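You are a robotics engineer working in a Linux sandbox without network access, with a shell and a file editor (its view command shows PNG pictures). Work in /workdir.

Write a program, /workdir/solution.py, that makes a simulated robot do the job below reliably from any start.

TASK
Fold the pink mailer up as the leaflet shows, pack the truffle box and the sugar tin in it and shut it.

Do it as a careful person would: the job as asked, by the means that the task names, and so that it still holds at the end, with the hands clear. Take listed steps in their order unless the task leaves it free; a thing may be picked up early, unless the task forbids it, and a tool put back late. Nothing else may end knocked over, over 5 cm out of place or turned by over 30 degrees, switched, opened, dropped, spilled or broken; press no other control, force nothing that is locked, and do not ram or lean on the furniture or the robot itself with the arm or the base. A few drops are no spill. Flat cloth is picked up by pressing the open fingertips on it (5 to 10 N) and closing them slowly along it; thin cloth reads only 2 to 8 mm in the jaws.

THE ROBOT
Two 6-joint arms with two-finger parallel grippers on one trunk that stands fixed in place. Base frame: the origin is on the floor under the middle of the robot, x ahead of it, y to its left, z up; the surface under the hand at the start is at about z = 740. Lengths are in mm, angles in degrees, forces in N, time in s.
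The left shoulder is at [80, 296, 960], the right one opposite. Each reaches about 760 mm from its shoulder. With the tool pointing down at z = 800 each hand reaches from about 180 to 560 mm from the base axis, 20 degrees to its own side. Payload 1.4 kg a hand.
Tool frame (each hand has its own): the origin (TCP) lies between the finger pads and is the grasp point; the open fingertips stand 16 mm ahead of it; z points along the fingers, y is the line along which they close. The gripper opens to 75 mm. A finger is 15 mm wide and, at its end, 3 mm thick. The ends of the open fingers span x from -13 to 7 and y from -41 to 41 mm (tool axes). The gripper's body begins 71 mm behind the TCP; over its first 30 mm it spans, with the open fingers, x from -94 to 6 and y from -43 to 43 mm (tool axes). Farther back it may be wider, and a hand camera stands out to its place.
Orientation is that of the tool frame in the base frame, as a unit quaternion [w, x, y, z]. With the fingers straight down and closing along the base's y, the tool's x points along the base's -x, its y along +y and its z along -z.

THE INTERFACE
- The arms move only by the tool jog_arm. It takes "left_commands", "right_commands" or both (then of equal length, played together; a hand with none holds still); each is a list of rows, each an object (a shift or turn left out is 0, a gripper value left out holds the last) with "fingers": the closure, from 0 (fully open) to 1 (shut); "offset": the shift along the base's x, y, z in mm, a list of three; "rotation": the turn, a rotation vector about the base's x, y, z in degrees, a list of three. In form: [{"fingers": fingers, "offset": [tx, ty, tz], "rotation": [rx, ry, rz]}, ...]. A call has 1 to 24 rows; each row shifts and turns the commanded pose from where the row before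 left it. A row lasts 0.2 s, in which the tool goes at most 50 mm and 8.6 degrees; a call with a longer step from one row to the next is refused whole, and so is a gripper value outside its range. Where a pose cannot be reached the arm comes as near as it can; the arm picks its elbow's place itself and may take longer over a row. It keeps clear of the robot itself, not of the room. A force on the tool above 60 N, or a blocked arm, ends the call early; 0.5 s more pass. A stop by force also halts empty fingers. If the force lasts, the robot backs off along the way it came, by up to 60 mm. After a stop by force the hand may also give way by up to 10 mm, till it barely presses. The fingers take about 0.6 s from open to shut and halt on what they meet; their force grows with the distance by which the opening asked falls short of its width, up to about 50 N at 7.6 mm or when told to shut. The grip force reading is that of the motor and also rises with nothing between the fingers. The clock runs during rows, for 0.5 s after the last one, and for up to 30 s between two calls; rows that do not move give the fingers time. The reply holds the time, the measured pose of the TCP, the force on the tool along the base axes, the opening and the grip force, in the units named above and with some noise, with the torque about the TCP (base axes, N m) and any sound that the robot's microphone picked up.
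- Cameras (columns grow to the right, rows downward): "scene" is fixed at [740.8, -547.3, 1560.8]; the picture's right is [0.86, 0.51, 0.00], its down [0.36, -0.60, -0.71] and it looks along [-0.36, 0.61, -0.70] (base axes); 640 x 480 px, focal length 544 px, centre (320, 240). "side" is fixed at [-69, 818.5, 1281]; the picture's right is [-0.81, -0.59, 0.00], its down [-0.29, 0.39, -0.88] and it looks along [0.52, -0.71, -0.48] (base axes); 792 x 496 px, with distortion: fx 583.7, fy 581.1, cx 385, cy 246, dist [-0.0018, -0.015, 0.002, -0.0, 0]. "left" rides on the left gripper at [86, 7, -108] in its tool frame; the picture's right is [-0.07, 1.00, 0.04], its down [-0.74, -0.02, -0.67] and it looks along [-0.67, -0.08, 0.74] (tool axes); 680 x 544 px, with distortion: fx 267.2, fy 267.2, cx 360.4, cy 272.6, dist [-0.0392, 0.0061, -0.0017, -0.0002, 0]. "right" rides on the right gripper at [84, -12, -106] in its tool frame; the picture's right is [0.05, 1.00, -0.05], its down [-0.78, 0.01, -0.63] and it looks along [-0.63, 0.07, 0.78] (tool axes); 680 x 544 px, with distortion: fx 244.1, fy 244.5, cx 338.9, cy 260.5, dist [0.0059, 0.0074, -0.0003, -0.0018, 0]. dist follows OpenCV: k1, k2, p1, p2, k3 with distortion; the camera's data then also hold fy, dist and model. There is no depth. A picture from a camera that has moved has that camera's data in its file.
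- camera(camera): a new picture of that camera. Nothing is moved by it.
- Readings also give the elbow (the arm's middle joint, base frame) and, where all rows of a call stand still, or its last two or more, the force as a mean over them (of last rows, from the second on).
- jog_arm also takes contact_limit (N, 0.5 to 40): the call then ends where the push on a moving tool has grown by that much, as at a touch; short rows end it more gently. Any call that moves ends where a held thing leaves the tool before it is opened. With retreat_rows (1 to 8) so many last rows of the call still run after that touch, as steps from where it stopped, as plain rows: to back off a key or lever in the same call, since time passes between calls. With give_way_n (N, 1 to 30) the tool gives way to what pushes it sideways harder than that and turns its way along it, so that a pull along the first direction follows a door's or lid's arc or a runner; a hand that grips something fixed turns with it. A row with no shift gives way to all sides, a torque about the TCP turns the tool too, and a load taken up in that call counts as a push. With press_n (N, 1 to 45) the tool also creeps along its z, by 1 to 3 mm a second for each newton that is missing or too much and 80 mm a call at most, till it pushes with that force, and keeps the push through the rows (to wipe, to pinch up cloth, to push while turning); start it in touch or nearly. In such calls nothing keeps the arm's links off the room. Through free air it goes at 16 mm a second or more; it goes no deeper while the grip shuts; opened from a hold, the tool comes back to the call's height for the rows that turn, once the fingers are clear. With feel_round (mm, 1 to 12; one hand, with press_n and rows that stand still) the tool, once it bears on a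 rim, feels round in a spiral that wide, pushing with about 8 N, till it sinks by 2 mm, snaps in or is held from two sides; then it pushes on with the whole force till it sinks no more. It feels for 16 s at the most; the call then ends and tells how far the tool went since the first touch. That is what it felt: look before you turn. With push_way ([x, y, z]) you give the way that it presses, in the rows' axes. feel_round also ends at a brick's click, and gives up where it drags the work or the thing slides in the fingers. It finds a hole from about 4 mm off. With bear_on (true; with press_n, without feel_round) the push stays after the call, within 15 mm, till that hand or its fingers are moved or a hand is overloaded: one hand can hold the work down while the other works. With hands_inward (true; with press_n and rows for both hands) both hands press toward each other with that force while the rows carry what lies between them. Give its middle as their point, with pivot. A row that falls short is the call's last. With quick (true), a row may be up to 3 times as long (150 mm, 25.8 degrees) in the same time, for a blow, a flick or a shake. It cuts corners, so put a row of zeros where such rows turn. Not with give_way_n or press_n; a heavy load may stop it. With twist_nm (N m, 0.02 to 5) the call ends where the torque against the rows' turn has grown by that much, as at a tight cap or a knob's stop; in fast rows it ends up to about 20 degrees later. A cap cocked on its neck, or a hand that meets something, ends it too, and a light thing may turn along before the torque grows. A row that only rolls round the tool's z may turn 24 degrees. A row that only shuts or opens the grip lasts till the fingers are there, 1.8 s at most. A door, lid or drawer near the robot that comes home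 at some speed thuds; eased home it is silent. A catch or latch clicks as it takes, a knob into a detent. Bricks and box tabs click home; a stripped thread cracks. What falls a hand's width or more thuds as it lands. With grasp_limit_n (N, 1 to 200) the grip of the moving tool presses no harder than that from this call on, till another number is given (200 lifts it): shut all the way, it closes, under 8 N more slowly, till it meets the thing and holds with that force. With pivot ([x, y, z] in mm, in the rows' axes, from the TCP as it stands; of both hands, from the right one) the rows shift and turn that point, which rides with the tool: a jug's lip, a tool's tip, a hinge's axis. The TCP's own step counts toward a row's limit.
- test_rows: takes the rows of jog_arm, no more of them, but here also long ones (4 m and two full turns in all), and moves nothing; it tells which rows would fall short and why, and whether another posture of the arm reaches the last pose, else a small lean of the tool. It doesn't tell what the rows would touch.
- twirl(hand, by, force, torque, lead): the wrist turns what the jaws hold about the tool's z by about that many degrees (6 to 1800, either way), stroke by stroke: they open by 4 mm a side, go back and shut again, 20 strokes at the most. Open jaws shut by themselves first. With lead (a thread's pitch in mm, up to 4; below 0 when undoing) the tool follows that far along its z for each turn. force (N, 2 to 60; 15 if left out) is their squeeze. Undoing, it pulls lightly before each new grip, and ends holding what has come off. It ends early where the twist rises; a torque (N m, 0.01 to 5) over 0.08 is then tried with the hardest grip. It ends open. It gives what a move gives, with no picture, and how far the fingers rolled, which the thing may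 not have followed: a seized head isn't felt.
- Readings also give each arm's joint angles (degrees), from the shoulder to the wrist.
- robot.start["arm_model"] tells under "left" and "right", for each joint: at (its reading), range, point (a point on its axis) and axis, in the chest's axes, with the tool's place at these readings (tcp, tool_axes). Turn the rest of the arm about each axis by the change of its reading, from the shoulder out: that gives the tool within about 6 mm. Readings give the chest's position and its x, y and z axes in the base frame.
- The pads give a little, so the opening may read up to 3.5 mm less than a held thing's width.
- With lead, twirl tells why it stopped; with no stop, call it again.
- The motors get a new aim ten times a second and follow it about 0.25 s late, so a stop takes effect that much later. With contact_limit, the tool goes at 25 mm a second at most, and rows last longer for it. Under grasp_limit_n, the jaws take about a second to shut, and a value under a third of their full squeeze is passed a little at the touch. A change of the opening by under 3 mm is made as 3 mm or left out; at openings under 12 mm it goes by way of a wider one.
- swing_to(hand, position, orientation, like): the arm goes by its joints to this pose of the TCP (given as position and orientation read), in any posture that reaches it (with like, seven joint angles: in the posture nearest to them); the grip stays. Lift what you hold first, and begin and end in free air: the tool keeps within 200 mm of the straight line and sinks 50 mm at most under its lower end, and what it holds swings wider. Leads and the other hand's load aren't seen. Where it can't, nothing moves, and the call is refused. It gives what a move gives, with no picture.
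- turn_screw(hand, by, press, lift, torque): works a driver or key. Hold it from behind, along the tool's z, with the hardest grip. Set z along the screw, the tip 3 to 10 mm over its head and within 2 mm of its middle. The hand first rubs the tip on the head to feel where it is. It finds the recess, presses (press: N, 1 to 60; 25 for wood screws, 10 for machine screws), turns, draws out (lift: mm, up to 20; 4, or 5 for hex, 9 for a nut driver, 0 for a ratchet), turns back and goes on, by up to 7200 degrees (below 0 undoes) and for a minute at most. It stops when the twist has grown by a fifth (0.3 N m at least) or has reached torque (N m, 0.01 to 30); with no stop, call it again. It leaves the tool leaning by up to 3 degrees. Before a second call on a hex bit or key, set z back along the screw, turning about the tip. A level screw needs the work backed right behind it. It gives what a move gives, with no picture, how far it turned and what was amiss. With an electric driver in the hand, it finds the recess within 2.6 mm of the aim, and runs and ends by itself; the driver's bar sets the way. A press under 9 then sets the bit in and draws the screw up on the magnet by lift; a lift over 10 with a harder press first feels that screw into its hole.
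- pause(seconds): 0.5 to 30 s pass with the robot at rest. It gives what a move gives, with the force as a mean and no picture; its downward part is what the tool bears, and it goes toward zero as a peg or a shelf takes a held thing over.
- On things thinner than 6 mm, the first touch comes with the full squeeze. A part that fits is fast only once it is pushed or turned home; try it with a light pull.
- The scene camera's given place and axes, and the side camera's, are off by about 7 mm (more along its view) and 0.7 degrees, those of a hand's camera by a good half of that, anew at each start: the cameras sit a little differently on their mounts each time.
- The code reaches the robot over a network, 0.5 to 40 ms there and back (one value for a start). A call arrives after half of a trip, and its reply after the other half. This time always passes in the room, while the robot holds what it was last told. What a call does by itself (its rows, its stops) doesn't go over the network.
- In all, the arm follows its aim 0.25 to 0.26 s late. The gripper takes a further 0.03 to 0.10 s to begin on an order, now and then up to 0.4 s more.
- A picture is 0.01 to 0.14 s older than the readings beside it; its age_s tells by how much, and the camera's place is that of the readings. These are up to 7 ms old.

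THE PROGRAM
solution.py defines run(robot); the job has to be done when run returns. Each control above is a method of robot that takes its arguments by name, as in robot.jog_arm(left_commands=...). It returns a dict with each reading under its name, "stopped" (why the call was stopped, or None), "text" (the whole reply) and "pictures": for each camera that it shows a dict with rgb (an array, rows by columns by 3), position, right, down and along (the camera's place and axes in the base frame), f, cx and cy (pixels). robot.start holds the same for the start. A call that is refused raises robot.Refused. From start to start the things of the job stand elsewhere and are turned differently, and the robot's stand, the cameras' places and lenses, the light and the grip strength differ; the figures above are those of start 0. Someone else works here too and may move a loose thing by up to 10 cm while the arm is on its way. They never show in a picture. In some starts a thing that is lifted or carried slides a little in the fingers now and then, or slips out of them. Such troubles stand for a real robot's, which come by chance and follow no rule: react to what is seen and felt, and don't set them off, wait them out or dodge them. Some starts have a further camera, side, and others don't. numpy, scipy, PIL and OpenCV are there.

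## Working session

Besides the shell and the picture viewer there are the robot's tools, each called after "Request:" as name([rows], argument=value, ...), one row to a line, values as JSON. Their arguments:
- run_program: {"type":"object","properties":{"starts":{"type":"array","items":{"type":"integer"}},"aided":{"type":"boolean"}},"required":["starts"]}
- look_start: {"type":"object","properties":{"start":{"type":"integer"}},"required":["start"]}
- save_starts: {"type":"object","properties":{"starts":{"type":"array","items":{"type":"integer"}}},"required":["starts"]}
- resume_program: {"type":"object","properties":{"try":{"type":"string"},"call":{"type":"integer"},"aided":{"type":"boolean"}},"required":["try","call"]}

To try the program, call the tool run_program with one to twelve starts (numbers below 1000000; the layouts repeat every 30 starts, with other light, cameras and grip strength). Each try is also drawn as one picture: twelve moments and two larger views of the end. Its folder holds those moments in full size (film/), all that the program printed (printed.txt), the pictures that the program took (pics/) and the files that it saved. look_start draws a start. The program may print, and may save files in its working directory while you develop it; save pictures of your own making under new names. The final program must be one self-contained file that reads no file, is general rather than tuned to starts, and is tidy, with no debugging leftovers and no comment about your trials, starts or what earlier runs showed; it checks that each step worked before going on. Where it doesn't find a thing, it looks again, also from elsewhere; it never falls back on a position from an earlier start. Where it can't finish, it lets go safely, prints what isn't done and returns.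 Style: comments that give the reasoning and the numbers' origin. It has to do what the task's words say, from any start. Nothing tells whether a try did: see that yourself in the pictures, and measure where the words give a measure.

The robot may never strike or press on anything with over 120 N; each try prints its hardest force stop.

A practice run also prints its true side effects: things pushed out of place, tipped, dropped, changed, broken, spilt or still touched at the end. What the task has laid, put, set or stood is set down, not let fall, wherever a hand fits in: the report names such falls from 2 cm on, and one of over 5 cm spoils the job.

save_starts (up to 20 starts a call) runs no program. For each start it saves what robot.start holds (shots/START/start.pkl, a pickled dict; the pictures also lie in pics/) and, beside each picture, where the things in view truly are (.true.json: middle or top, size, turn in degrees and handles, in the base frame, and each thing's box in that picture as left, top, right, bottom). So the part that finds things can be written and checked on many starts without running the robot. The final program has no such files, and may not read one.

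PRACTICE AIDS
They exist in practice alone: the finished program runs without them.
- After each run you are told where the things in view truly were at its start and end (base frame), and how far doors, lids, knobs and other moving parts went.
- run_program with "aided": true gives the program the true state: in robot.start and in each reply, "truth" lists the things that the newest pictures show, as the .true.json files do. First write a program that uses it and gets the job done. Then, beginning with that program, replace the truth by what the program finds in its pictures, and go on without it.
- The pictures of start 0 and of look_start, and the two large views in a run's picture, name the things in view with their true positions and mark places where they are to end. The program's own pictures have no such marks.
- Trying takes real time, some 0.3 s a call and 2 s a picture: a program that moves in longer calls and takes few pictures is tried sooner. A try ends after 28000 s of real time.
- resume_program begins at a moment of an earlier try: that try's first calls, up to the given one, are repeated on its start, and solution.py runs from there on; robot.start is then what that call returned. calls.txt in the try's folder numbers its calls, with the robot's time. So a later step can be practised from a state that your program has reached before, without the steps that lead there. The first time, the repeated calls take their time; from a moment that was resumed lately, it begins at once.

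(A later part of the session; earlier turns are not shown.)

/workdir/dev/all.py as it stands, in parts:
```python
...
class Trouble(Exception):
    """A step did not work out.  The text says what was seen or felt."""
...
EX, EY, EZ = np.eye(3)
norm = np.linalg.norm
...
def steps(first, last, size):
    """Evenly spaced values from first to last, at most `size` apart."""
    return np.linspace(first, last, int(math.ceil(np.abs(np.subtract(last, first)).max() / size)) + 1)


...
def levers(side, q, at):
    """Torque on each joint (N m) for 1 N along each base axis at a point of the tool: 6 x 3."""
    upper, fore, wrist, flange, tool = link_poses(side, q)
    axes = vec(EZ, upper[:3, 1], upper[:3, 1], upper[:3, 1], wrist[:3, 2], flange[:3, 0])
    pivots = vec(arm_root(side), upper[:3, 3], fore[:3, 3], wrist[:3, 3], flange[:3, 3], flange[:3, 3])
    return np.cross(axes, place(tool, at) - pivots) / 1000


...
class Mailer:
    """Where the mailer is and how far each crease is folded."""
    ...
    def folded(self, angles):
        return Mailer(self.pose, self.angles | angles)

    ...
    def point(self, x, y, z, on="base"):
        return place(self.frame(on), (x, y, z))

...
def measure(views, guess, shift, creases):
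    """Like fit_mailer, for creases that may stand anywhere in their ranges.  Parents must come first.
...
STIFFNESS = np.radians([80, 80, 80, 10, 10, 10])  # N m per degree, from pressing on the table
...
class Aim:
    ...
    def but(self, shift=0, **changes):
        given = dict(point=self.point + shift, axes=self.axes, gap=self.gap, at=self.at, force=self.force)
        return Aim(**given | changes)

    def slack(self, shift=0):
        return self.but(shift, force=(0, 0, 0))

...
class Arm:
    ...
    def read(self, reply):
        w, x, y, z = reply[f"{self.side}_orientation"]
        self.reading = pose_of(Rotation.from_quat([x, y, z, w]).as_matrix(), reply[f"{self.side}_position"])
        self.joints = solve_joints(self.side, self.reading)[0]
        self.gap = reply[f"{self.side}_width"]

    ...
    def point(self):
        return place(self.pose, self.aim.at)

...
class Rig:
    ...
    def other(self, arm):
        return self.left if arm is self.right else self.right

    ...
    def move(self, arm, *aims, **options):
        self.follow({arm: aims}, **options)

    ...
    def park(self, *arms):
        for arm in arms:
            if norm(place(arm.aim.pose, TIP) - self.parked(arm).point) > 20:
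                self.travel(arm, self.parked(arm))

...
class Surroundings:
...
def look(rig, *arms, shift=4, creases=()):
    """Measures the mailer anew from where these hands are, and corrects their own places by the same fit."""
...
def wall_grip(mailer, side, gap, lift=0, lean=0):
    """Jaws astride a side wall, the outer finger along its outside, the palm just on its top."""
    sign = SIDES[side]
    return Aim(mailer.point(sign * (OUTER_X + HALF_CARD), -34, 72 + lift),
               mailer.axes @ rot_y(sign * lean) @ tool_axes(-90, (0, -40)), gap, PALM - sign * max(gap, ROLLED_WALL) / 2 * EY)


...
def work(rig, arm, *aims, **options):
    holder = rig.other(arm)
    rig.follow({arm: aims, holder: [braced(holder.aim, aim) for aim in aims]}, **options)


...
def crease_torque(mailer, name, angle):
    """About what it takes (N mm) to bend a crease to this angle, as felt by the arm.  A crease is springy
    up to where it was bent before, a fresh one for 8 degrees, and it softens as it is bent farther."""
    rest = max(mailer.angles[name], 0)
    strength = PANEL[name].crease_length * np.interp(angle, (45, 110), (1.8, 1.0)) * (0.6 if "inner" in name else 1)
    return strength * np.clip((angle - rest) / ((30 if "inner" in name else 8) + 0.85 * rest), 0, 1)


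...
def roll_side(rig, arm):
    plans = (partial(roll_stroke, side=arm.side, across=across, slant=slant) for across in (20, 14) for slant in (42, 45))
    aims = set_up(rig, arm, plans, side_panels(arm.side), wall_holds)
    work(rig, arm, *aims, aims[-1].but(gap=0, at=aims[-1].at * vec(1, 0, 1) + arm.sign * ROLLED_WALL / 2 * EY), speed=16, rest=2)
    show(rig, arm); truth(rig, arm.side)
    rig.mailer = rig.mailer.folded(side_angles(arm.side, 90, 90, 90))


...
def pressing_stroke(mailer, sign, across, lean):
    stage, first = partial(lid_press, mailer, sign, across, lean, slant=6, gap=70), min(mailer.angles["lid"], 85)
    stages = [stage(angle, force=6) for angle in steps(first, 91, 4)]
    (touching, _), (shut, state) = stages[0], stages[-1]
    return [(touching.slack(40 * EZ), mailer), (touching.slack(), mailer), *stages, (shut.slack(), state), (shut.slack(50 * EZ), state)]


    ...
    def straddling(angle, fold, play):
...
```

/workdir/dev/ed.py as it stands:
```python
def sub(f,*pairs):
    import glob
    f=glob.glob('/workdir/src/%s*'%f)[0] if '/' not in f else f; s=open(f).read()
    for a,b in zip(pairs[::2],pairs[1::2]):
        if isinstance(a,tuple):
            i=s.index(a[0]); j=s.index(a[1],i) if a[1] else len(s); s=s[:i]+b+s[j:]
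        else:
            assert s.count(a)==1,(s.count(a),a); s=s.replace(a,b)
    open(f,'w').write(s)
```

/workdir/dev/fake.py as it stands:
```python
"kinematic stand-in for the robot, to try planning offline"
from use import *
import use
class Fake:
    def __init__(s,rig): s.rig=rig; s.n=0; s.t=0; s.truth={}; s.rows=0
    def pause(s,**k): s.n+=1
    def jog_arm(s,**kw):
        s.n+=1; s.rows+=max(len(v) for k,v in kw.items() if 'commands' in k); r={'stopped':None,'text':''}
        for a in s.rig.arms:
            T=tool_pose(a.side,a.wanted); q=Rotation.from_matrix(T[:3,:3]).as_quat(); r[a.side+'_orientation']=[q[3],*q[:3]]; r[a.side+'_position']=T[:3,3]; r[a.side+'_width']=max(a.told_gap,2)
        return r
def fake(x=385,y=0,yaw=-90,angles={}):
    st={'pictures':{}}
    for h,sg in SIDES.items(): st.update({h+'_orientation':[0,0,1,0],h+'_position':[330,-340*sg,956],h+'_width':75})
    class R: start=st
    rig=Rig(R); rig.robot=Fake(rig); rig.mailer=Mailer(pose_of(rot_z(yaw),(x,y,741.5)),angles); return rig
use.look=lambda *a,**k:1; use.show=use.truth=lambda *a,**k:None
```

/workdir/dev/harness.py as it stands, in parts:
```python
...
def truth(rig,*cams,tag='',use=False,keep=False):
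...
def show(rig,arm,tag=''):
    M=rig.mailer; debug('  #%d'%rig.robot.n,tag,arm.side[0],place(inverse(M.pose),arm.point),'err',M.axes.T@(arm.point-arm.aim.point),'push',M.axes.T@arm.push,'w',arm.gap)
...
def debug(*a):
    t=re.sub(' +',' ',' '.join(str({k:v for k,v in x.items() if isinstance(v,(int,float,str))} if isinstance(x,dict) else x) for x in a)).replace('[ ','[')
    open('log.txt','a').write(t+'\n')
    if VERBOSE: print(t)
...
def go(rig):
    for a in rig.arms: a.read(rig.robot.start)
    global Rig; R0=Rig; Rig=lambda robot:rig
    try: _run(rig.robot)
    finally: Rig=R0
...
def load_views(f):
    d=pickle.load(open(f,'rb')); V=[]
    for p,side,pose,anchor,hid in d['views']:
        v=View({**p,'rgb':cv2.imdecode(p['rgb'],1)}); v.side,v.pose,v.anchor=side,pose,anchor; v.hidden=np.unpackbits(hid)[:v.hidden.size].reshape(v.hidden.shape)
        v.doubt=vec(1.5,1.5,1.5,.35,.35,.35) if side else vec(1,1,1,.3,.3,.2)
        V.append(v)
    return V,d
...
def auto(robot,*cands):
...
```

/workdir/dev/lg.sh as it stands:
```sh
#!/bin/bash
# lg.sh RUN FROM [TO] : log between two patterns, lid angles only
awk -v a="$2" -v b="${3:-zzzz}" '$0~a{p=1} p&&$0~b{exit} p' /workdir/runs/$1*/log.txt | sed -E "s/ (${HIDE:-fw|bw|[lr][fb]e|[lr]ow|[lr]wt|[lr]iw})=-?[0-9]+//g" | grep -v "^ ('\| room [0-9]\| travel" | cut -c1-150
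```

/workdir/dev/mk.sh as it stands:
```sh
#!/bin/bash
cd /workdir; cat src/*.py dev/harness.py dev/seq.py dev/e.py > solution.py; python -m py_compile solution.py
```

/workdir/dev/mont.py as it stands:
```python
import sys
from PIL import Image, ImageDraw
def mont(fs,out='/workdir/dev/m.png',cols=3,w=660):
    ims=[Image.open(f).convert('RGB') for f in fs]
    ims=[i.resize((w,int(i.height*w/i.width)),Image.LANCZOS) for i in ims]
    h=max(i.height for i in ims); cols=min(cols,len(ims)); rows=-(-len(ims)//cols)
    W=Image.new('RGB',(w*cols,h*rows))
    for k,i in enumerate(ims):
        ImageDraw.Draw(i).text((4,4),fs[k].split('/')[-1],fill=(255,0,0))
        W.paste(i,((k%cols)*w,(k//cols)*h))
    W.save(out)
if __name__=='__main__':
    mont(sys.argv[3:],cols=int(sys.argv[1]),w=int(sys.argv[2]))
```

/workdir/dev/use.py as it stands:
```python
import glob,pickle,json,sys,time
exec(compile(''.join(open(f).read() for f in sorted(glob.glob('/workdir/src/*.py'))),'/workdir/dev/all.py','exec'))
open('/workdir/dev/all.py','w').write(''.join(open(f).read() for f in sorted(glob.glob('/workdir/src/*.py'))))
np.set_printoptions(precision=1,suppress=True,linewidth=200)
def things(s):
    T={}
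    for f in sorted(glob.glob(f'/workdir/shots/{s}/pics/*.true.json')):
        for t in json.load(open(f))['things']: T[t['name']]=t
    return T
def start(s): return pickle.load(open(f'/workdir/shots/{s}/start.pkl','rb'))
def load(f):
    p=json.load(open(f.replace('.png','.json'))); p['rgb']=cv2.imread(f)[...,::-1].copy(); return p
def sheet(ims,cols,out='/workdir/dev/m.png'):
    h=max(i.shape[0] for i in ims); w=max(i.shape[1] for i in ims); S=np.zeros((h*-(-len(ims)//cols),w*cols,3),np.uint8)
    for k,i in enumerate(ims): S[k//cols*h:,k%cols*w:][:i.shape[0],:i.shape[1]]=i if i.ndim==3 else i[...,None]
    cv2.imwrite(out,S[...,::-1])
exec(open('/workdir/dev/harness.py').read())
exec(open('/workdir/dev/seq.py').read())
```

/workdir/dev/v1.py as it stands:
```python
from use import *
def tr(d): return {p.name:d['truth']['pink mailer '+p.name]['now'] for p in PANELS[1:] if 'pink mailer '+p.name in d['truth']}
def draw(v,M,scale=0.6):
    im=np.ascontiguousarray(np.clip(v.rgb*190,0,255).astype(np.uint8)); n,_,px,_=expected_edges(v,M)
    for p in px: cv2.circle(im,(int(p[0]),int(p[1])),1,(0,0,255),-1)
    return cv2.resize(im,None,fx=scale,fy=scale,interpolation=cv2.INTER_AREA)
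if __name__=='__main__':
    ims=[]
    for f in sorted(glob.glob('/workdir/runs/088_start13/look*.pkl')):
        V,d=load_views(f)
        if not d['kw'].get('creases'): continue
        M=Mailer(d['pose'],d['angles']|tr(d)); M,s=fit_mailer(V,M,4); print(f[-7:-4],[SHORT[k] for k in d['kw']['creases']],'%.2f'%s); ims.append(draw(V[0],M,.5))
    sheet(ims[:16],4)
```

```bash
cd /workdir/dev; R=../runs/108_start6; python mont.py 3 480 $R/p329_scene.jpg $R/p343_scene.jpg $R/p351_right.jpg $R/p381_left.jpg $R/p384_left.jpg ../runs/108_start3/p518_left.jpg
```

```text
(no output)
```

View /workdir/dev/m.png

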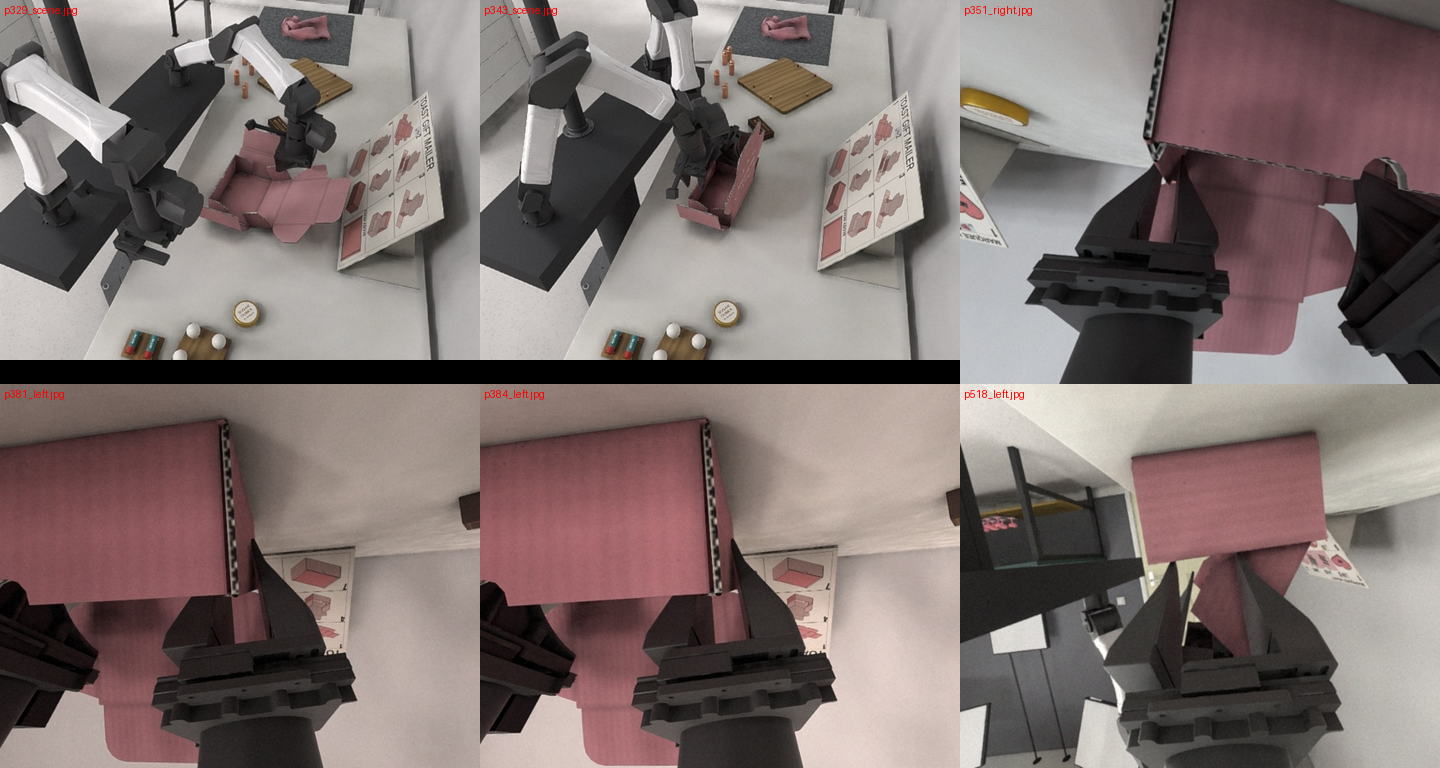

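```bash
cd /workdir/dev; for r in ../runs/10[348]*; do echo $r; awk '/== close the/{s=$4; n=0} /== pack|== raise/{s=""} s&&/ err /&&$2!="hold"{l=$0; k=1; next} k&&/TRUE/{k=0; split(l,a," "); w=a[length(a)]; if(w>8&&!n++){c=substr(s,1,1); o=""; for(i=1;i<=NF;i++) if($i~"^(fw|bw|"c"ow|"c"wt|"c"iw)=") o=o" "$i; print l,o} else if(w<3&&!m[s]++){print l,$0}}' $r/log.txt | sed -E 's/ #[0-9]+ TRUE.*( bw=[0-9]+).*/\1/'; done; cat ../src/a_geometry.py | sed -n '/^def steps/,/^def /p;/^def motion/,/^def /p' | head -20
```

```text
../runs/103_start13
 #406 l [-89.4 53. 64.8] err [0.6 -4.3 5.4] push [-0.2 -1.7 -5.6] w 2.5  bw=50
 #424 r [81.9 14.4 33.2] err [-4.2 8.4 14.3] push [-0.7 2.8 -9.1] w 11.5  row=90 rwt=45 riw=128
 #445 l [-80.4 14.8 34.4] err [5.7 8.8 15.5] push [0.8 2.7 -9.3] w 11.5  fw=88 bw=89 low=90 lwt=45 liw=128
../runs/103_start4
../runs/104_start13
 #360 l [-90.4 50.7 64.1] err [-0.4 -6.6 4.7] push [-0.1 -1. -5.3] w 2.2  bw=50
 #377 r [84. 13.5 32.2] err [-2.2 7.5 13.3] push [-1. 2.7 -8.6] w 10.8  row=90 rwt=47 riw=128
 #398 l [-80.9 15.2 33.5] err [5.2 9.2 14.6] push [1. 3.2 -9.2] w 11.5  bw=87 low=90 lwt=45 liw=128
../runs/104_start19
 #312 l [-91.2 48. 59.8] err [-1.2 -9.3 0.4] push [-0.1 1.1 -5.2] w 2.5  bw=52
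 #330 r [85.9 8.2 24.1] err [-0.2 2.2 5.3] push [-0.7 1.9 -4.6] w 8.1  bw=89 row=90 rwt=57 riw=122
 #351 l [-82.4 9.3 26.4] err [3.8 3.3 7.6] push [0.5 2.3 -6.5] w 8.1  bw=90 low=90 lwt=57 liw=122
../runs/104_start4
 #302 l [-92. 67.9 58.3] err [-2. 10.6 -1.1] push [0.3 3.8 -4.9] w 1.9  bw=38
 #324 r [80.6 13.6 33.6] err [-5.6 7.6 14.8] push [-1.6 4.6 -9.9] w 11.5  row=90 rwt=45 riw=128
 #345 l [-82.6 12. 32. ] err [3.6 6. 13.1] push [1.9 4.9 -10.7] w 9.6  bw=88 low=91 lwt=49 liw=127
../runs/104_start5
 #341 l [-89.7 55.3 59.2] err [0.3 -2. -0.1] push [-0.6 -0.4 -5.6] w 2.9  bw=46
 #362 r [84.2 7.1 21.3] err [-1.9 1.1 2.4] push [-0.4 1. -4.3] w 8.3  bw=90 row=90 rwt=59 riw=121
 #383 l [-82. 8. 20.8] err [4.2 2. 1.9] push [0. 0.6 -3.4] w 8.3  fw=88 bw=90 low=90 lwt=60 liw=120
../runs/108_start0
../runs/108_start2
../runs/108_start3
 #307 l [-89.7 52.1 58.7] err [0.3 -5.2 -0.7] push [-0.4 0.2 -4.4] w 2.2  bw=50
 #325 r [86.8 10.1 27. ] err [0.6 4.1 8.1] push [-1. 1.9 -6. ] w 8.1  row=90 rwt=56 riw=124
 #346 l [-83.8 11.1 26.5] err [2.4 5.1 7.6] push [0.7 2.1 -6.1] w 8.1  bw=88 low=90 lwt=56 liw=123
../runs/108_start6
 #328 l [-94.2 61.4 56.5] err [-4.2 4.1 -2.9] push [0.1 2.7 -4.5] w 1.9  bw=28
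 #350 r [80. 23.6 48.5] err [-6.2 17.6 29.7] push [-3.6 7.5 -17.7] w 12.2  row=90 rwt=29 riw=134
 #380 l [-62.3 17.2 36.3] err [23.8 11.2 17.4] push [-2.4 1.8 -5.7] w 19.2  bw=86 low=89 lwt=94 liw=70
 #407 l [-70.6 26.1 34.8] err [15.6 20.1 16. ] push [-0.6 -0.8 -3.2] w 0.0  bw=86
 #453 l [-78.3 9.6 31.9] err [7.9 3.6 13. ] push [0.5 4.4 -8.7] w 19.5  bw=88 low=90 lwt=94 liw=68
 #486 l [-62.4 -18.3 58.1] err [6.9 19.7 -10.4] push [0.8 -2.4 -33.1] w 14.2  bw=87 low=16 lwt=52 liw=40
 #563 l [-77.7 13.4 32.1] err [8.5 7.4 13.2] push [1. 3.5 -8.4] w 19.3  bw=86 low=90 lwt=92 liw=71
def motion(change, about):
    """The rigid motion that turns by change[3:] about a point and shifts by change[:3]."""
    turn = rot(change[3:])
    return pose_of(turn, about - turn @ about + change[:3])


def change_between(first, second):
def steps(first, last, size):
    """Evenly spaced values from first to last, at most `size` apart."""
    return np.linspace(first, last, int(math.ceil(np.abs(np.subtract(last, first)).max() / size)) + 1)


# ------------------------------------------------------------------------------------------------
# The arm's chain.  Link lengths and ranges are those of robot.start["arm_model"], written with one
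# sign convention for both arms; the ranges are 2 degrees short of the stops.
# ------------------------------------------------------------------------------------------------

SIDES = {"left": -1, "right": 1}
JOINT_LOW = vec(-148, -88, 2, -88, -88, -118)
JOINT_HIGH = vec(148, 118, 175, 88, 88, 118)
```

```bash
cd /workdir/dev; cat > p.py <<'EOF'
from ed import sub
sub('e_','''    def joints_for(self, aim):''','''    @property
    def lack(self):
        """The force with which the joints' springs pull the tool toward its aim, beyond the one that was planned."""
        slopes = levers(self.side, self.joints, self.aim.at)
        return np.linalg.solve(1000 * np.radians(slopes.T / STIFFNESS @ slopes), self.aim.point - self.point)

    def joints_for(self, aim):''')
sub('h_','''        extra = np.clip((arm.push - aims[part[-1]].force) @ ways[part[-1]], 0, most)
''','''        extra = np.clip(extra + arm.lack @ ways[part[-1]], 0, most)
''','''def let_go(rig, holder):''','''def track(rig, arm, aims, most, **options):
    """Keeps the hand on its path in all directions, by correcting the push by up to `most` at every second aim."""
    extra = np.zeros(3)
    for k in range(0, len(aims), 2):
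        work(rig, arm, *(aim.but(force=aim.force + extra) for aim in aims[k:k + 2]), **options)
        show(rig, arm); truth(rig, arm.side)
        if norm(arm.aim.point - arm.point) > 30:
            raise Trouble(f"the {arm.side} hand has left its path")
        extra = extra + 0.8 * arm.lack
        extra = extra / max(1, norm(extra) / most)


def let_go(rig, holder):''')
sub('i_','''    """Takes the inner wall by its faces and pulls the outer wall up by it, till the hand leans inward by `lean`."""''',
'''    """Takes the inner wall by its faces and pulls the outer wall up by it, till the hand leans inward by `lean`.
    At 55 degrees the hand stays above the things on the table; the shutting jaws bring the wall up to that."""''',
'''        state = mailer.folded({outer: angle, name: min(fold, 90 + lean - angle - mailer.angles[top])})
''','''        below = angle + mailer.angles[top]
        state = mailer.folded({outer: angle, name: np.clip(fold, 55 - below, 90 + lean - below)})
''','''    return [stage(first, 26, 40), stage(first, 26), *(''','''    return [stage(first, 70, 45), stage(first, 70), *(''')
sub('k_',('def pressing_stroke','def closing_stroke'),'''def pressing_stroke(mailer, sign, across, lean):
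    stage, first = partial(lid_press, mailer, sign, across, lean, slant=6, gap=70), min(mailer.angles["lid"], 85)
    stages = [stage(angle, force=4) for angle in steps(first, 91, 4)]
    (touching, _), (shut, state) = stages[0], stages[-1]
    return [(touching.slack(40 * EZ), mailer), (touching.slack(), mailer), *stages, (shut.slack(), state), (shut.slack(70 * EZ), state)]


''',
'''        on_flap = crease_torque(mailer, tuck.name, fold) / 45 + np.interp(fold, (80, 113), (0, 4 - angle / 30))
''','''        on_flap = np.interp(fold, (loose, 113), (0, 4.5 - angle / 60))
''','''            *(straddling(upright, fold, 6) for fold in steps(loose, 113, 10)[1:]),
''','''            *(straddling(upright, fold, 6) for fold in (*np.linspace(loose, 113, 5)[1:], 113, 113)),
''',
'''    work(rig, arm, *aims, speed=10)
    show(rig, arm); truth(rig, "left")
''','''    swing = sum(aim.at[1] * aims[-1].at[1] < 0 for aim in aims)
    track(rig, arm, aims[:swing], 4, speed=10)
    work(rig, arm, *aims[swing:], speed=10)
    show(rig, arm); truth(rig, "left")
    if arm.point[2] > aims[-1].point[2] + 25:
        raise Trouble("the lid does not go down")
''')
EOF
python p.py; grep -n "push" ../src/*.py | grep "\.push"; cat > e.py <<'EOF'
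def main(robot):
    global CHUNK,UNTIL; UNTIL='sl'
    rig=auto(robot,'108_start6:crs','108_start3:ftf1')
    if len(rig.latched)==2: return go(rig)
    for a in rig.arms: a.read(rig.robot.start)
    CHUNK=2; arm=rig.left; debug('=='); truth(rig,'scene','left','right')
    roll_side(rig,arm); CHUNK=0
    def st(tag,*aims,**o): rig.move(arm,*aims,**o); show(rig,arm,tag); truth(rig,'left')
    M=rig.mailer
    st('open',arm.aim.but(gap=34),rest=2)
    st('low',wall_grip(M,'left',34,7),speed=8)
    look(rig,arm,shift=8) if 0 else 0
    st('shut',wall_grip(M,'left',0,7),rest=4)
    st('up',wall_grip(M,'left',0,7).but(force=4*EZ),rest=2)
    for lean in (10,20,-10): st('lean%d'%lean,wall_grip(M,'left',0,7,lean),rest=2)
EOF
./mk.sh; grep "crs" ../runs/108_start6/cks.txt; grep ftf1 ../runs/108_start3/cks.txt; python feas.py '[405,420]' '[0]' '[-90]' 'ra cl' 2>&1 | tail
```

```text
crs 373 655
ftf1 509 888

The above exception was the direct cause of the following exception:

Traceback (most recent call last):
  File "/workdir/dev/feas.py", line 30, in <module>
    for l in Pool(2).imap(one,[(x,y,w) for w in eval(sys.argv[3]) for y in eval(sys.argv[2]) for x in eval(sys.argv[1])]): print(l,flush=True)
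             ~~~~~~~~~~~~^^^^^^^^^^^^^^^^^^^^^^^^^^^^^^^^^^^^^^^^^^^^^^^^^^^^^^^^^^^^^^^^^^^^^^^^^^^^^^^^^^^^^^^^^^^^^^^^
KeyError: 'ra'
```

```bash
cd /workdir/dev; cat feas.py | cut -c1-260
```

```text
"feasibility of each stage over work poses: python feas.py 'xs' 'ys' 'yaws' [stages]"
from fake import *
from multiprocessing import Pool
G=use.__dict__; rooms=[]
G.update(explain=lambda r,o:rooms.append(r),explain_travel=lambda *a:None,debug=lambda *a:None)
A={'front wall':93}; B=A|{'left back ear':88,'right back ear':88}; C=B|{'left front ear':88,'right front ear':88}
D=C|side_angles('left',46,12,36)|side_angles('right',46,12,36); T=C|side_angles('left',90,92,88)|side_angles('right',90,92,88)|{'front wall':89,'back wall':89}
W=T|{'left lid wing':93,'right lid wing':93}; FE={'left front ear':-40,'right front ear':-40}
def chain(rig,a):
    b=rig.other(a); raise_back_wall(rig,b); plumb_front_wall(rig,a); roll_side(rig,a); palm_press(rig,a,44,13)
def second(rig,a):
    rig.mailer=rig.mailer.folded(side_angles(a.side,46,12,36)); roll_side(rig,a); palm_press(rig,a,44,13)
ST=dict(fs=({},lambda r,a:scoop(r,a,'front wall',45,[26*a.sign,50*a.sign])),ff=({'front wall':22},lambda r,a:fold_over(r,a,'front wall',154,[26*a.sign,50*a.sign],1)),
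 bs=(A|FE,lambda r,a:scoop(r,a,a.side+' back ear',50,[85])),bf=(A|FE|{'left back ear':24,'right back ear':24},lambda r,a:fold_over(r,a,a.side+' back ear',148,[85],1)),
 fe=(B|FE,crease_front_ear),cs=(C,crease_side),rs=(C|side_angles('left',2,4,36)|side_angles('right',2,4,36),raise_side),ch=(D,chain),s2=(T,second),
 wi=(T,crease_wing),tu=(W,crease_tuck),cl=(W|{'tuck flap':64},close_lid))
names=sys.argv[4].split() if len(sys.argv)>4 else list(ST)
def one(p):
    out='%d %4d %4d '%p
    for n in names:
        out+=' '
        for k in (0,1):
            rig=fake(*p,ST[n][0]); rooms.clear(); rig.travel=lambda arm,goal:setattr(arm,'aim',goal)
            rig.follow=lambda paths,*a,**k:[(setattr(arm,'aim',q[-1]),setattr(arm,'joints',arm.joints_for(q[-1])[0])) for arm,q in paths.items()]
            try: ST[n][1](rig,rig.arms[k]); r=min(rooms,default=6); out+='#' if r>=5.5 else '+' if r>=0 else '-'
            except Trouble as e: out+='.'
    return out
if __name__=='__main__':
    print(' '*15+' '.join(names)); t=time.time()
    for l in Pool(2).imap(one,[(x,y,w) for w in eval(sys.argv[3]) for y in eval(sys.argv[2]) for x in eval(sys.argv[1])]): print(l,flush=True)
    print('%.0f s'%(time.time()-t))
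```

Request:
resume_program(try="108_start6", call=373, aided=true)

```text
start 6: the program ran to its end; ended at 700 s after 49 calls; force stops 0; side effects: gift right side is still touched; gift right inner is still touched; gift left side is still touched; gift left inner is still touched; gift right roll is still touched; picture: runs/109_start6/film.png
truly, at the start (base frame, mm): pink mailer middle [387.0, -35.0, 743.0], turned -115.0 degrees; truffle box middle [341.0, 320.0, 754.0], turned 141.0 degrees; pink mailer inside top [390.0, -36.0, 745.0], turned -115.0 degrees; sugar tin middle [535.0, -316.0, 751.0], turned 58.0 degrees; pink mailer left front ear middle [353.0, 109.0, 743.0], turned to -0.0 degrees (shut 90.0, open 0.0); battery middle [340.0, -465.0, 756.0], turned -82.0 degrees; battery middle [379.0, -459.0, 756.0], turned -82.0 degrees; pink mailer front wall middle [303.0, 4.0, 743.0], turned to 0.0 degrees (shut 90.0, open 0.0); battery rest middle [359.0, -462.0, 749.0], turned -82.0 degrees; pink mailer left outer wall middle [440.0, 81.0, 743.0], turned to -0.0 degrees (shut 90.0, open 0.0); white globe middle [448.0, -458.0, 767.0], turned -1.0 degrees; pink mailer left wall top middle [455.0, 114.0, 743.0], turned to -0.0 degrees (shut 90.0, open 0.0); pink mailer left inner wall middle [470.0, 147.0, 743.0], turned to -0.0 degrees (shut 90.0, open 0.0); white globe middle [449.0, -400.0, 767.0], turned -1.0 degrees; marquee heart middle [419.0, -692.0, 755.0], turned -64.0 degrees; white globe middle [507.0, -459.0, 767.0], turned -1.0 degrees
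truly, at the end (base frame, mm): pink mailer middle [403.0, 9.0, 746.0], turned -90.0 degrees; truffle box middle [411.0, 319.0, 754.0], turned 140.0 degrees; pink mailer inside top [407.0, 9.0, 747.0], turned -90.0 degrees; sugar tin middle [535.0, -316.0, 751.0], turned 58.0 degrees; pink mailer left outer wall middle [402.0, 102.0, 782.0], turned to 90.4 degrees (shut 90.0, open 0.0); pink mailer left inner wall middle [402.0, 95.0, 784.0], turned to 109.4 degrees (shut 90.0, open 0.0); pink mailer right outer wall middle [403.0, -85.0, 777.0], turned to 90.3 degrees (shut 90.0, open 0.0); pink mailer right inner wall middle [403.0, -78.0, 778.0], turned to 88.8 degrees (shut 90.0, open 0.0); pink mailer left back ear middle [437.0, 99.0, 782.0], turned to 90.0 degrees (shut 90.0, open 0.0); pink mailer right back ear middle [438.0, -81.0, 778.0], turned to 90.0 degrees (shut 90.0, open 0.0); pink mailer left wall top middle [402.0, 97.0, 816.0], turned to 70.7 degrees (shut 90.0, open 0.0); pink mailer right front ear middle [371.0, -82.0, 775.0], turned to 89.9 degrees (shut 90.0, open 0.0); pink mailer left front ear middle [370.0, 98.0, 779.0], turned to 89.9 degrees (shut 90.0, open 0.0); pink mailer right wall top middle [403.0, -82.0, 811.0], turned to 91.6 degrees (shut 90.0, open 0.0); pink mailer back wall middle [464.0, 9.0, 780.0], turned to 86.4 degrees (shut 90.0, open 0.0); pink mailer left lid wing middle [469.0, 114.0, 873.0], turned to 0.4 degrees (shut 90.0, open 0.0)
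truly, parts that move: pink mailer left front ear turns from 90 (shut) to 0 (open) degrees: -0 at the start, -72.5 to 149.9 on the way, 89.9 at the end; pink mailer front wall turns from 90 (shut) to 0 (open) degrees: 0 at the start, 0 to 159.4 on the way, 91.1 at the end; pink mailer left outer wall turns from 90 (shut) to 0 (open) degrees: -0 at the start, -0.4 to 90.4 on the way, 90.4 at the end; pink mailer left wall top turns from 90 (shut) to 0 (open) degrees: -0 at the start, -0 to 97.8 on the way, 70.7 at the end; pink mailer left inner wall turns from 90 (shut) to 0 (open) degrees: -0 at the start, -0 to 119.5 on the way, 109.4 at the end; pink mailer right inner wall turns from 90 (shut) to 0 (open) degrees: 0 at the start, 0 to 133.9 on the way, 88.8 at the end; pink mailer right wall top turns from 90 (shut) to 0 (open) degrees: 0 at the start, 0 to 94.6 on the way, 91.6 at the end; pink mailer right back ear turns from 90 (shut) to 0 (open) degrees: 0 at the start, 0 to 152.5 on the way, 90 at the end
```

```bash
cd /workdir/dev; HIDE='r[a-z]+|[lr]lw|tf' ./lg.sh 109 ==
```

```text
==
 #376 TRUE [401, 5, 743] -89 fw=91 lfe=87 lbe=89 low=39 lwt=4 liw=28
#380 look lr 0.61 [404.1 8.9] -89.1
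 #381 hold r [98.1 -35.1 69.1] err [3.3 -1.1 -2.9] push [-0.8 0.5 -12.2] w 8.8
 #382 l [-162.8 15.8 71.1] err [0.8 -4.2 -4.2] push [0.3 0.8 -0.2] w 74.5
 #383 TRUE [401, -2, 743] -88 fw=91 bw=86 lbe=89 low=40 lwt=4 liw=28
 #384 l [-133.2 17.5 80.5] err [1.6 -2.5 -2.5] push [0.8 1.1 -0.7] w 74.5
 #385 TRUE [401, -2, 743] -88 fw=91 bw=86 lbe=89 low=46 lwt=4 liw=28
 #386 l [-106.9 19.1 92.5] err [4.3 -0.9 2.6] push [2. 1.8 -2.3] w 74.5
 #387 TRUE [401, -2, 743] -88 bw=86 lfe=88 lbe=89 low=64 lwt=5 liw=30
 #388 l [-81.4 18. 91.7] err [5.5 -2. 1.4] push [1.8 1.3 -2.6] w 74.5
 #389 TRUE [401, -2, 743] -88 bw=86 lfe=89 lbe=89 low=80 lwt=6 liw=33
 #390 l [-64.2 18.3 88.1] err [6.4 -1.7 2. ] push [1.9 1.3 -3.4] w 74.5
 #391 TRUE [401, -2, 743] -88 bw=86 lfe=90 lbe=90 low=90 lwt=10 liw=39
 #392 l [-59.1 18.9 83. ] err [4.4 1.3 4.1] push [2.3 1.1 -5.9] w 61.6
 #393 TRUE [401, -2, 743] -88 bw=86 lfe=90 lbe=90 low=90 lwt=22 liw=55
 #394 l [-57.4 20.2 75.5] err [2.5 5.8 4.9] push [1.2 0.4 -6.3] w 43.0
 #395 TRUE [401, -2, 743] -88 bw=86 lfe=90 lbe=90 low=90 lwt=46 liw=60
 #396 l [-58.4 20. 66.2] err [0.6 8.8 5.4] push [0.1 -0.5 -5. ] w 43.0
 #397 TRUE [401, -2, 743] -88 bw=86 lfe=90 lbe=90 low=90 lwt=83 liw=51
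 #398 l [-56.3 18.8 58.2] err [5.1 10.8 7.9] push [-1.6 -1.8 -2. ] w 39.1
 #399 TRUE [401, -2, 743] -88 bw=86 lfe=90 lbe=90 low=90 lwt=96 liw=48
 #400 l [-54.4 16.6 47.4] err [10.3 10.6 10.7] push [-1.4 -1.2 -2.4] w 35.1
 #401 TRUE [401, -2, 743] -88 bw=86 lfe=90 lbe=90 low=89 lwt=98 liw=54
 #402 l [-54.6 16. 35.7] err [15.6 10. 11. ] push [-1.9 -0.6 -2.5] w 26.4
 #403 TRUE [401, -2, 743] -88 bw=86 lfe=90 lbe=90 low=89 lwt=98 liw=64
 #404 l [-59.2 16.2 34.8] err [21.4 10.2 14.7] push [-2.6 0.8 -3.8] w 20.6
 #405 TRUE [401, -2, 743] -88 bw=86 lfe=90 lbe=90 low=89 lwt=97 liw=65
 #406 l [-62.9 16.4 34.4] err [23.2 10.4 15.6] push [-2.8 1.3 -4.3] w 19.6
 #407 TRUE [401, -2, 743] -88 bw=86 lfe=90 lbe=90 low=89 lwt=94 liw=70
 #407 l [-62.9 16.4 34.4] err [23.2 10.4 15.6] push [-2.8 1.3 -4.3] w 19.6
 #408 TRUE [401, -2, 743] -88 bw=86 lfe=90 lbe=90 low=89 lwt=94 liw=70
 #409 open l [-67.3 15.2 29.6] err [18.8 9.2 10.7] push [-2.6 -0.4 -2.1] w 33.8
 #410 TRUE [401, -2, 743] -88 bw=86 lfe=90 lbe=90 low=89 lwt=95 liw=67
 #411 low l [-87.7 -32.6 81. ] err [7.1 1.4 2. ] push [-2.2 0.4 0.6] w 33.8
 #412 TRUE [401, -2, 743] -88 fw=91 bw=86 lfe=90 lbe=90 low=89 lwt=97 liw=65
 #413 shut l [-83.1 -32.3 82.3] err [11.7 1.7 3.3] push [-5.2 0. 3.1] w 10.7
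 #414 TRUE [401, 0, 743] -88 bw=86 lfe=90 lbe=90 low=90 lwt=70 liw=108
 #415 up l [-83.7 -32.7 81.8] err [11.1 1.3 2.8] push [-5.4 -0.1 7.5] w 10.5
 #416 TRUE [401, 0, 743] -88 bw=86 lfe=90 lbe=90 low=90 lwt=70 liw=109
 #417 lean10 l [-93. -33.2 82.2] err [1.8 0.8 3.2] push [4. 2.7 -6.5] w 11.1
 #418 TRUE [401, 9, 745] -88 1 bw=86 lfe=90 lbe=90 low=90 lwt=68 liw=111
 #419 lean20 l [-97.8 -33.2 80.9] err [-3. 0.8 1.9] push [6.7 1.1 -3. ] w 17.2
 #420 TRUE [401, 9, 744] -89 1 bw=86 lfe=90 lbe=90 low=90 lwt=51 liw=120
 #421 lean-10 l [-82.9 -29.5 87.2] err [11.9 4.5 8.2] push [-6.1 0.5 4.7] w 9.0
 #422 TRUE [403, 9, 746] -90 1 bw=86 lfe=90 lbe=90 low=90 lwt=71 liw=109
```

```bash
cd /workdir/dev; cat > p.py <<'EOF'
from ed import sub
sub('i_','''    heard, astride = rig.clicks, wall_grip(rig.mailer, arm.side, 14)
''','''    if arm.gap > 14:  # The top has folded first, and the tabs stand on the base.  It must be free to rise.
        rig.move(arm, arm.aim.but(gap=34), wall_grip(rig.mailer, arm.side, 34, 7), speed=8)
        rig.move(arm, wall_grip(rig.mailer, arm.side, 0, 7), rest=4)
        show(rig, arm); truth(rig, arm.side)
    if not 5 < arm.gap < 15:
        raise Trouble(f"the {arm.side} wall has not rolled in")
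    heard, astride = rig.clicks, wall_grip(rig.mailer, arm.side, 14)
''','''    rig.mailer = rig.mailer.folded({"back wall": half_way, ear: 90})
    let_go(rig, rig.other(arm))
    rig.park(rig.other(arm))
''','''    show(rig, arm); truth(rig, "scene")
    rig.mailer = rig.mailer.folded({"back wall": half_way, ear: 90})
    let_go(rig, rig.other(arm))
    rig.park(rig.other(arm))
    show(rig, arm); truth(rig, "scene")
''')
EOF
python p.py; ./mk.sh; python feas.py '[360,390,420,450]' '[0]' '[-90]' 'rs cl' 2>&1 | tail -6; cat > t1.py <<'EOF'
from v1 import *
import re
for run in glob.glob('/workdir/runs/10[48]*'):
    L=open(run+'/log.txt').read().split('\n')
    for i,l in enumerate(L):
        m=re.match('== close the (left|right) side 0',l)
        if not m: continue
        nx=[x for x in L[i:] if ' look ' in x and '=' not in x][m[1]=='right']; n=int(nx.split()[0][1:])
        name=m[1]+' outer wall'; V,d=load_views(run+'/look%03d.pkl'%n); M,s=measure(V,Mailer(d['pose'],d['angles']),4,[name])
        print(run[-7:],n,m[1],'guess %.0f got %.0f'%(d['angles'][name],M.angles[name]),tr(d).get(name),'%.2f'%s,nx.split()[3])
EOF
python t1.py
```

```text
               rs cl
360    0  -90  ## ++
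390    0  -90  ## ++
420    0  -90  ## ++
450    0  -90  ## ++
7 s
_start6 348 right guess 49 got 47 None 0.70 0.65
_start6 377 left guess 48 got 38 39.4 0.69 0.61
_start3 323 right guess 48 got 47 None 0.73 0.72
_start3 343 left guess 46 got 45 None 0.83 0.78
start19 328 right guess 51 got 50 None 0.71 0.72
start19 348 left guess 47 got 46 None 0.83 0.81
_start5 360 right guess 50 got 49 None 0.64 0.65
_start5 380 left guess 48 got 44 None 0.72 0.67
_start4 322 right guess 50 got 47 None 0.79 0.72
_start4 342 left guess 50 got 48 None 0.67 0.65
start13 375 right guess 49 got 48 None 0.85 0.78
start13 395 left guess 48 got 47 None 0.65 0.58
```

Request:
resume_program(try="108_start3", call=509, aided=true)

```text
start 3: the program ran to its end; ended at 1077 s after 115 calls; force stops 0; side effects: none; picture: runs/110_start3/film.png
truly, at the start (base frame, mm): pink mailer middle [455.0, 85.0, 743.0], turned -62.0 degrees; truffle box middle [474.0, 414.0, 752.0], turned -176.0 degrees; pink mailer inside top [458.0, 87.0, 745.0], turned -62.0 degrees; sugar tin middle [438.0, -318.0, 751.0], turned -164.0 degrees; copper post middle [371.0, 535.0, 773.0], turned -6.0 degrees; copper post middle [407.0, 597.0, 773.0], turned -18.0 degrees; copper post middle [370.0, 703.0, 773.0], turned 40.0 degrees; battery middle [381.0, -460.0, 757.0], turned -59.0 degrees; copper post middle [442.0, 698.0, 773.0], turned 29.0 degrees; battery middle [417.0, -438.0, 757.0], turned -59.0 degrees; battery rest middle [399.0, -449.0, 749.0], turned -59.0 degrees; white globe middle [576.0, -421.0, 768.0], turned 48.0 degrees; napkin holder middle [600.0, 590.0, 757.0], turned -117.0 degrees; pink mailer left inner wall middle [360.0, 262.0, 743.0], turned to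 -0.0 degrees (shut 90.0, open 0.0); white globe middle [617.0, -375.0, 768.0], turned 48.0 degrees; white globe middle [622.0, -462.0, 768.0], turned 48.0 degrees
truly, at the end (base frame, mm): pink mailer middle [416.0, 9.0, 743.0], turned -91.0 degrees; truffle box middle [451.0, 9.0, 755.0], turned 89.0 degrees; pink mailer left wall top middle [418.0, 99.0, 810.0], turned to 93.7 degrees (shut 90.0, open 0.0); pink mailer left lid wing middle [418.0, 89.0, 783.0], turned to 93.7 degrees (shut 90.0, open 0.0); pink mailer left outer wall middle [418.0, 102.0, 777.0], turned to 89.6 degrees (shut 90.0, open 0.0); pink mailer left inner wall middle [418.0, 95.0, 777.0], turned to 85.7 degrees (shut 90.0, open 0.0); pink mailer lid middle [416.0, 9.0, 808.0], turned to 91.1 degrees (shut 90.0, open 0.0); pink mailer front wall middle [356.0, 10.0, 776.0], turned to 89.2 degrees (shut 90.0, open 0.0); pink mailer tuck flap middle [359.0, 10.0, 776.0], turned to 88.5 degrees (shut 90.0, open 0.0); pink mailer right wall top middle [414.0, -81.0, 810.0], turned to 91.7 degrees (shut 90.0, open 0.0); pink mailer right lid wing middle [415.0, -71.0, 783.0], turned to 94.6 degrees (shut 90.0, open 0.0); pink mailer right front ear middle [381.0, -81.0, 776.0], turned to 89.5 degrees (shut 90.0, open 0.0); pink mailer right inner wall middle [414.0, -78.0, 777.0], turned to 87.7 degrees (shut 90.0, open 0.0); pink mailer back wall middle [474.0, 7.0, 777.0], turned to 91.1 degrees (shut 90.0, open 0.0); pink mailer right outer wall middle [414.0, -85.0, 777.0], turned to 89.6 degrees (shut 90.0, open 0.0); copper post middle [371.0, 535.0, 773.0], turned -6.0 degrees
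truly, parts that move: pink mailer left inner wall turns from 90 (shut) to 0 (open) degrees: -0 at the start, -0 to 123 on the way, 85.7 at the end; pink mailer left wall top turns from 90 (shut) to 0 (open) degrees: -0 at the start, -0 to 94.9 on the way, 93.7 at the end; pink mailer left outer wall turns from 90 (shut) to 0 (open) degrees: -0 at the start, -0 to 90.5 on the way, 89.6 at the end; pink mailer left back ear turns from 90 (shut) to 0 (open) degrees: 0 at the start, 0 to 156.1 on the way, 90 at the end; pink mailer left front ear turns from 90 (shut) to 0 (open) degrees: -0 at the start, -77.3 to 150.2 on the way, 90.1 at the end; pink mailer left lid wing turns from 90 (shut) to 0 (open) degrees: 0 at the start, 0 to 158.5 on the way, 93.7 at the end; pink mailer back wall turns from 90 (shut) to 0 (open) degrees: -0 at the start, -0.1 to 92.3 on the way, 91.1 at the end; pink mailer front wall turns from 90 (shut) to 0 (open) degrees: 0 at the start, 0 to 160.9 on the way, 89.2 at the end
Could not shut the lid: the right hand has left its path.
Could not shut the lid: the right hand has left its path.
```

```bash
cd /workdir/dev; HIDE='fw|bw|[lr][fb]e|[lr]ow|[lr]wt|[lr][il]w' ./lg.sh 110 ==
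```

```text
== shut the lid 0
#514 look rl 0.88 [423.1 -0.4] -90.7
 #515 hold l [-85.5 -21.7 71.4] err [5. 0.3 2.9] push [-1.6 0. -17.2] w 43.6
 #516 r [9.6 18. 196.4] err [-0.4 -0.6 -0.1] push [0.1 0. 0.2] w 55.0
 #517 TRUE [418, 9, 743] -90 tf=75
 #518 r [10.8 15.8 177.2] err [0.8 -0.4 -4.2] push [0.5 0. -1. ] w 55.0
 #519 TRUE [418, 9, 743] -90 l=1 tf=97
 #520 r [11.9 22.1 162.6] err [1.9 3.2 -3.8] push [0.5 0.9 -1.6] w 52.1
 #521 TRUE [418, 9, 743] -90 tf=116
 #522 r [11.5 21.3 162.6] err [1.5 2.4 -3.8] push [0.4 0.6 -0.8] w 52.1
 #523 TRUE [418, 9, 743] -90 tf=116
 #524 r [11.1 -3.9 158.6] err [1.1 -10. -1.6] push [0.3 -0.4 -1.3] w 52.4
 #525 TRUE [418, 9, 743] -90 l=8 tf=108
 #526 r [10.2 -8.5 153.8] err [0.2 -0.2 3.4] push [-0.1 -0.5 -2.6] w 52.1
 #527 TRUE [418, 9, 743] -90 l=11 tf=110
 #528 r [9. -10.4 145.1] err [-1. 10.4 6.7] push [-0.6 -1. -3.9] w 48.4
 #529 TRUE [418, 9, 743] -90 l=14 tf=117
 #530 r [7.6 -18.4 133.4] err [-2.4 12.9 8.8] push [-1.3 -1.2 -5.6] w 48.4
 #531 TRUE [418, 9, 743] -90 l=22 tf=120
 #532 r [5.7 -17.3 124. ] err [-4.3 22.1 14.8] push [-1.7 -2.4 -7.1] w 48.6
 #533 TRUE [418, 9, 743] -90 l=23 tf=127
 #534 r [4.3 -13.1 116.5] err [-5.7 31.8 23.7] push [-1.8 -4.6 -8.1] w 49.5
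 #535 TRUE [418, 9, 743] -90 l=23 tf=132
TROUBLE the right hand has left its path go run do_job act close_lid track
 #536 TRUE [418, 9, 743] -90 l=23 tf=132
#550 look lr 0.93 [423.3 0.6] -91.0 l=11(+2) tf=74(-1)
== shut the lid 1
#554 look rl 0.87 [424. -0.7] -91.0
 #555 hold l [-84.5 -21.5 71.4] err [5. 0.5 2.9] push [-1.4 0.1 -17.3] w 43.3
 #556 r [9.7 -6.7 185.6] err [-0.3 0.8 0.4] push [-0.5 0.3 -0.8] w 56.3
 #557 TRUE [418, 11, 743] -90 l=9 tf=75
 #558 r [10.3 -5.9 169.9] err [0.3 0.8 -0.1] push [-0.3 0.6 -2.6] w 56.3
 #559 TRUE [418, 11, 743] -90 l=10 tf=92
 #560 r [10.9 5.7 151.5] err [0.9 6.6 -4.3] push [0.1 1.3 -2.3] w 52.4
 #561 TRUE [418, 11, 743] -90 l=9 tf=120
 #562 r [10.8 3.5 150.2] err [0.8 4.4 -5.6] push [0.7 0.6 -0.6] w 52.4
 #563 TRUE [418, 11, 743] -90 l=10 tf=121
 #564 r [10.8 -14.1 148.1] err [0.8 -1.6 1.2] push [0.3 -0.3 -1.3] w 49.5
 #565 TRUE [418, 11, 743] -90 l=15 tf=112
 #566 r [10. -24.1 141.2] err [-0. 0.7 7.4] push [-0.7 -1.4 -4.1] w 49.5
 #567 TRUE [418, 11, 743] -90 l=22 tf=109
 #568 r [7.4 -20.6 127.8] err [-2.6 14.1 9.1] push [-0.6 -2.2 -5.2] w 49.7
 #569 TRUE [418, 11, 743] -90 l=22 tf=123
 #570 r [6.4 -19.1 117.8] err [-3.6 23. 15.5] push [-1.5 -3.2 -7. ] w 49.7
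 #571 TRUE [418, 11, 743] -90 l=23 tf=128
 #572 r [4.8 -14. 111.7] err [-5.2 32.6 26.8] push [-1.9 -4.2 -8.1] w 50.4
 #573 TRUE [416, 10, 743] -91 l=23 tf=134
TROUBLE the right hand has left its path go run do_job act close_lid track
 #574 TRUE [416, 10, 743] -91 l=23 tf=134
#588 look lr 0.93 [420.8 1.2] -92.6 l=12(+2) tf=76(-1)
== shut the lid 2
#592 look rl 0.85 [422.1 -0.5] -92.3
 #593 hold l [-89.3 -20. 73.1] err [1.2 2. 4.6] push [0.9 0.4 -19.6] w 43.6
 #594 r [10.7 -10.6 180.3] err [0.7 -0.3 -1.7] push [-0. 0.1 0.1] w 57.2
 #595 TRUE [416, 9, 743] -91 l=10 tf=77
 #596 r [10.9 -8.2 167.1] err [0.9 0.7 -0.5] push [-0.1 0.5 -1.7] w 57.4
 #597 TRUE [416, 9, 743] -91 l=10 tf=92
 #598 r [11.5 4.6 150.4] err [1.5 7.6 -4. ] push [0.4 1.1 -1.4] w 53.5
 #599 TRUE [416, 9, 743] -91 l=9 tf=119
 #600 r [10.8 2.8 151.1] err [0.8 5.8 -3.3] push [0.5 0.5 -0.8] w 53.5
 #601 TRUE [416, 9, 743] -91 l=9 tf=118
 #602 r [10.3 -14.4 147.2] err [0.3 -0.2 1.9] push [0.4 -0.4 -1.6] w 49.5
 #603 TRUE [416, 9, 743] -91 l=16 tf=111
 #604 r [9.6 -26.3 137.5] err [-0.4 -0.4 5.2] push [-0.5 -1.3 -3.7] w 48.8
 #605 TRUE [416, 9, 743] -91 l=25 tf=109
 #606 r [9.2 -37.3 121. ] err [-0.8 -1.9 3.4] push [-0.8 -0.5 -4.9] w 49.1
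 #607 TRUE [416, 9, 743] -91 l=37 tf=109
 #608 r [9.3 -45.5 102. ] err [-0.7 -3.1 0.6] push [-0.5 0.4 -4.6] w 49.3
 #609 TRUE [416, 9, 743] -91 l=48 tf=110
 #610 r [10.1 -50.3 83.4] err [0.1 -3.7 -1. ] push [-0.2 1.1 -4. ] w 49.1
 #611 TRUE [416, 9, 743] -91 l=58 tf=111
 #612 r [11.2 -50.7 65.2] err [1.2 -2.7 -1.7] push [-0.4 2. -3.8] w 49.1
 #613 TRUE [416, 9, 743] -91 l=68 tf=112
 #614 r [11.8 -17.9 65.2] err [1.8 -2.3 -2.2] push [0.3 -0.4 -3. ] w 69.7
 #615 TRUE [416, 9, 743] -91 l=90 tf=89
 #617 r [10.9 -16.6 65.3] err [0.9 -1. -2.1] push [0.6 -0.8 -18.5] w 70.0
 #618 TRUE [416, 9, 743] -91 l=91 tf=88
#623 look rl 0.85 [422.2 1.2] -92.7 l=91(-1) tf=82(-6)
 #624 TRUE [416, 9, 743] -91 l=91 tf=88
```

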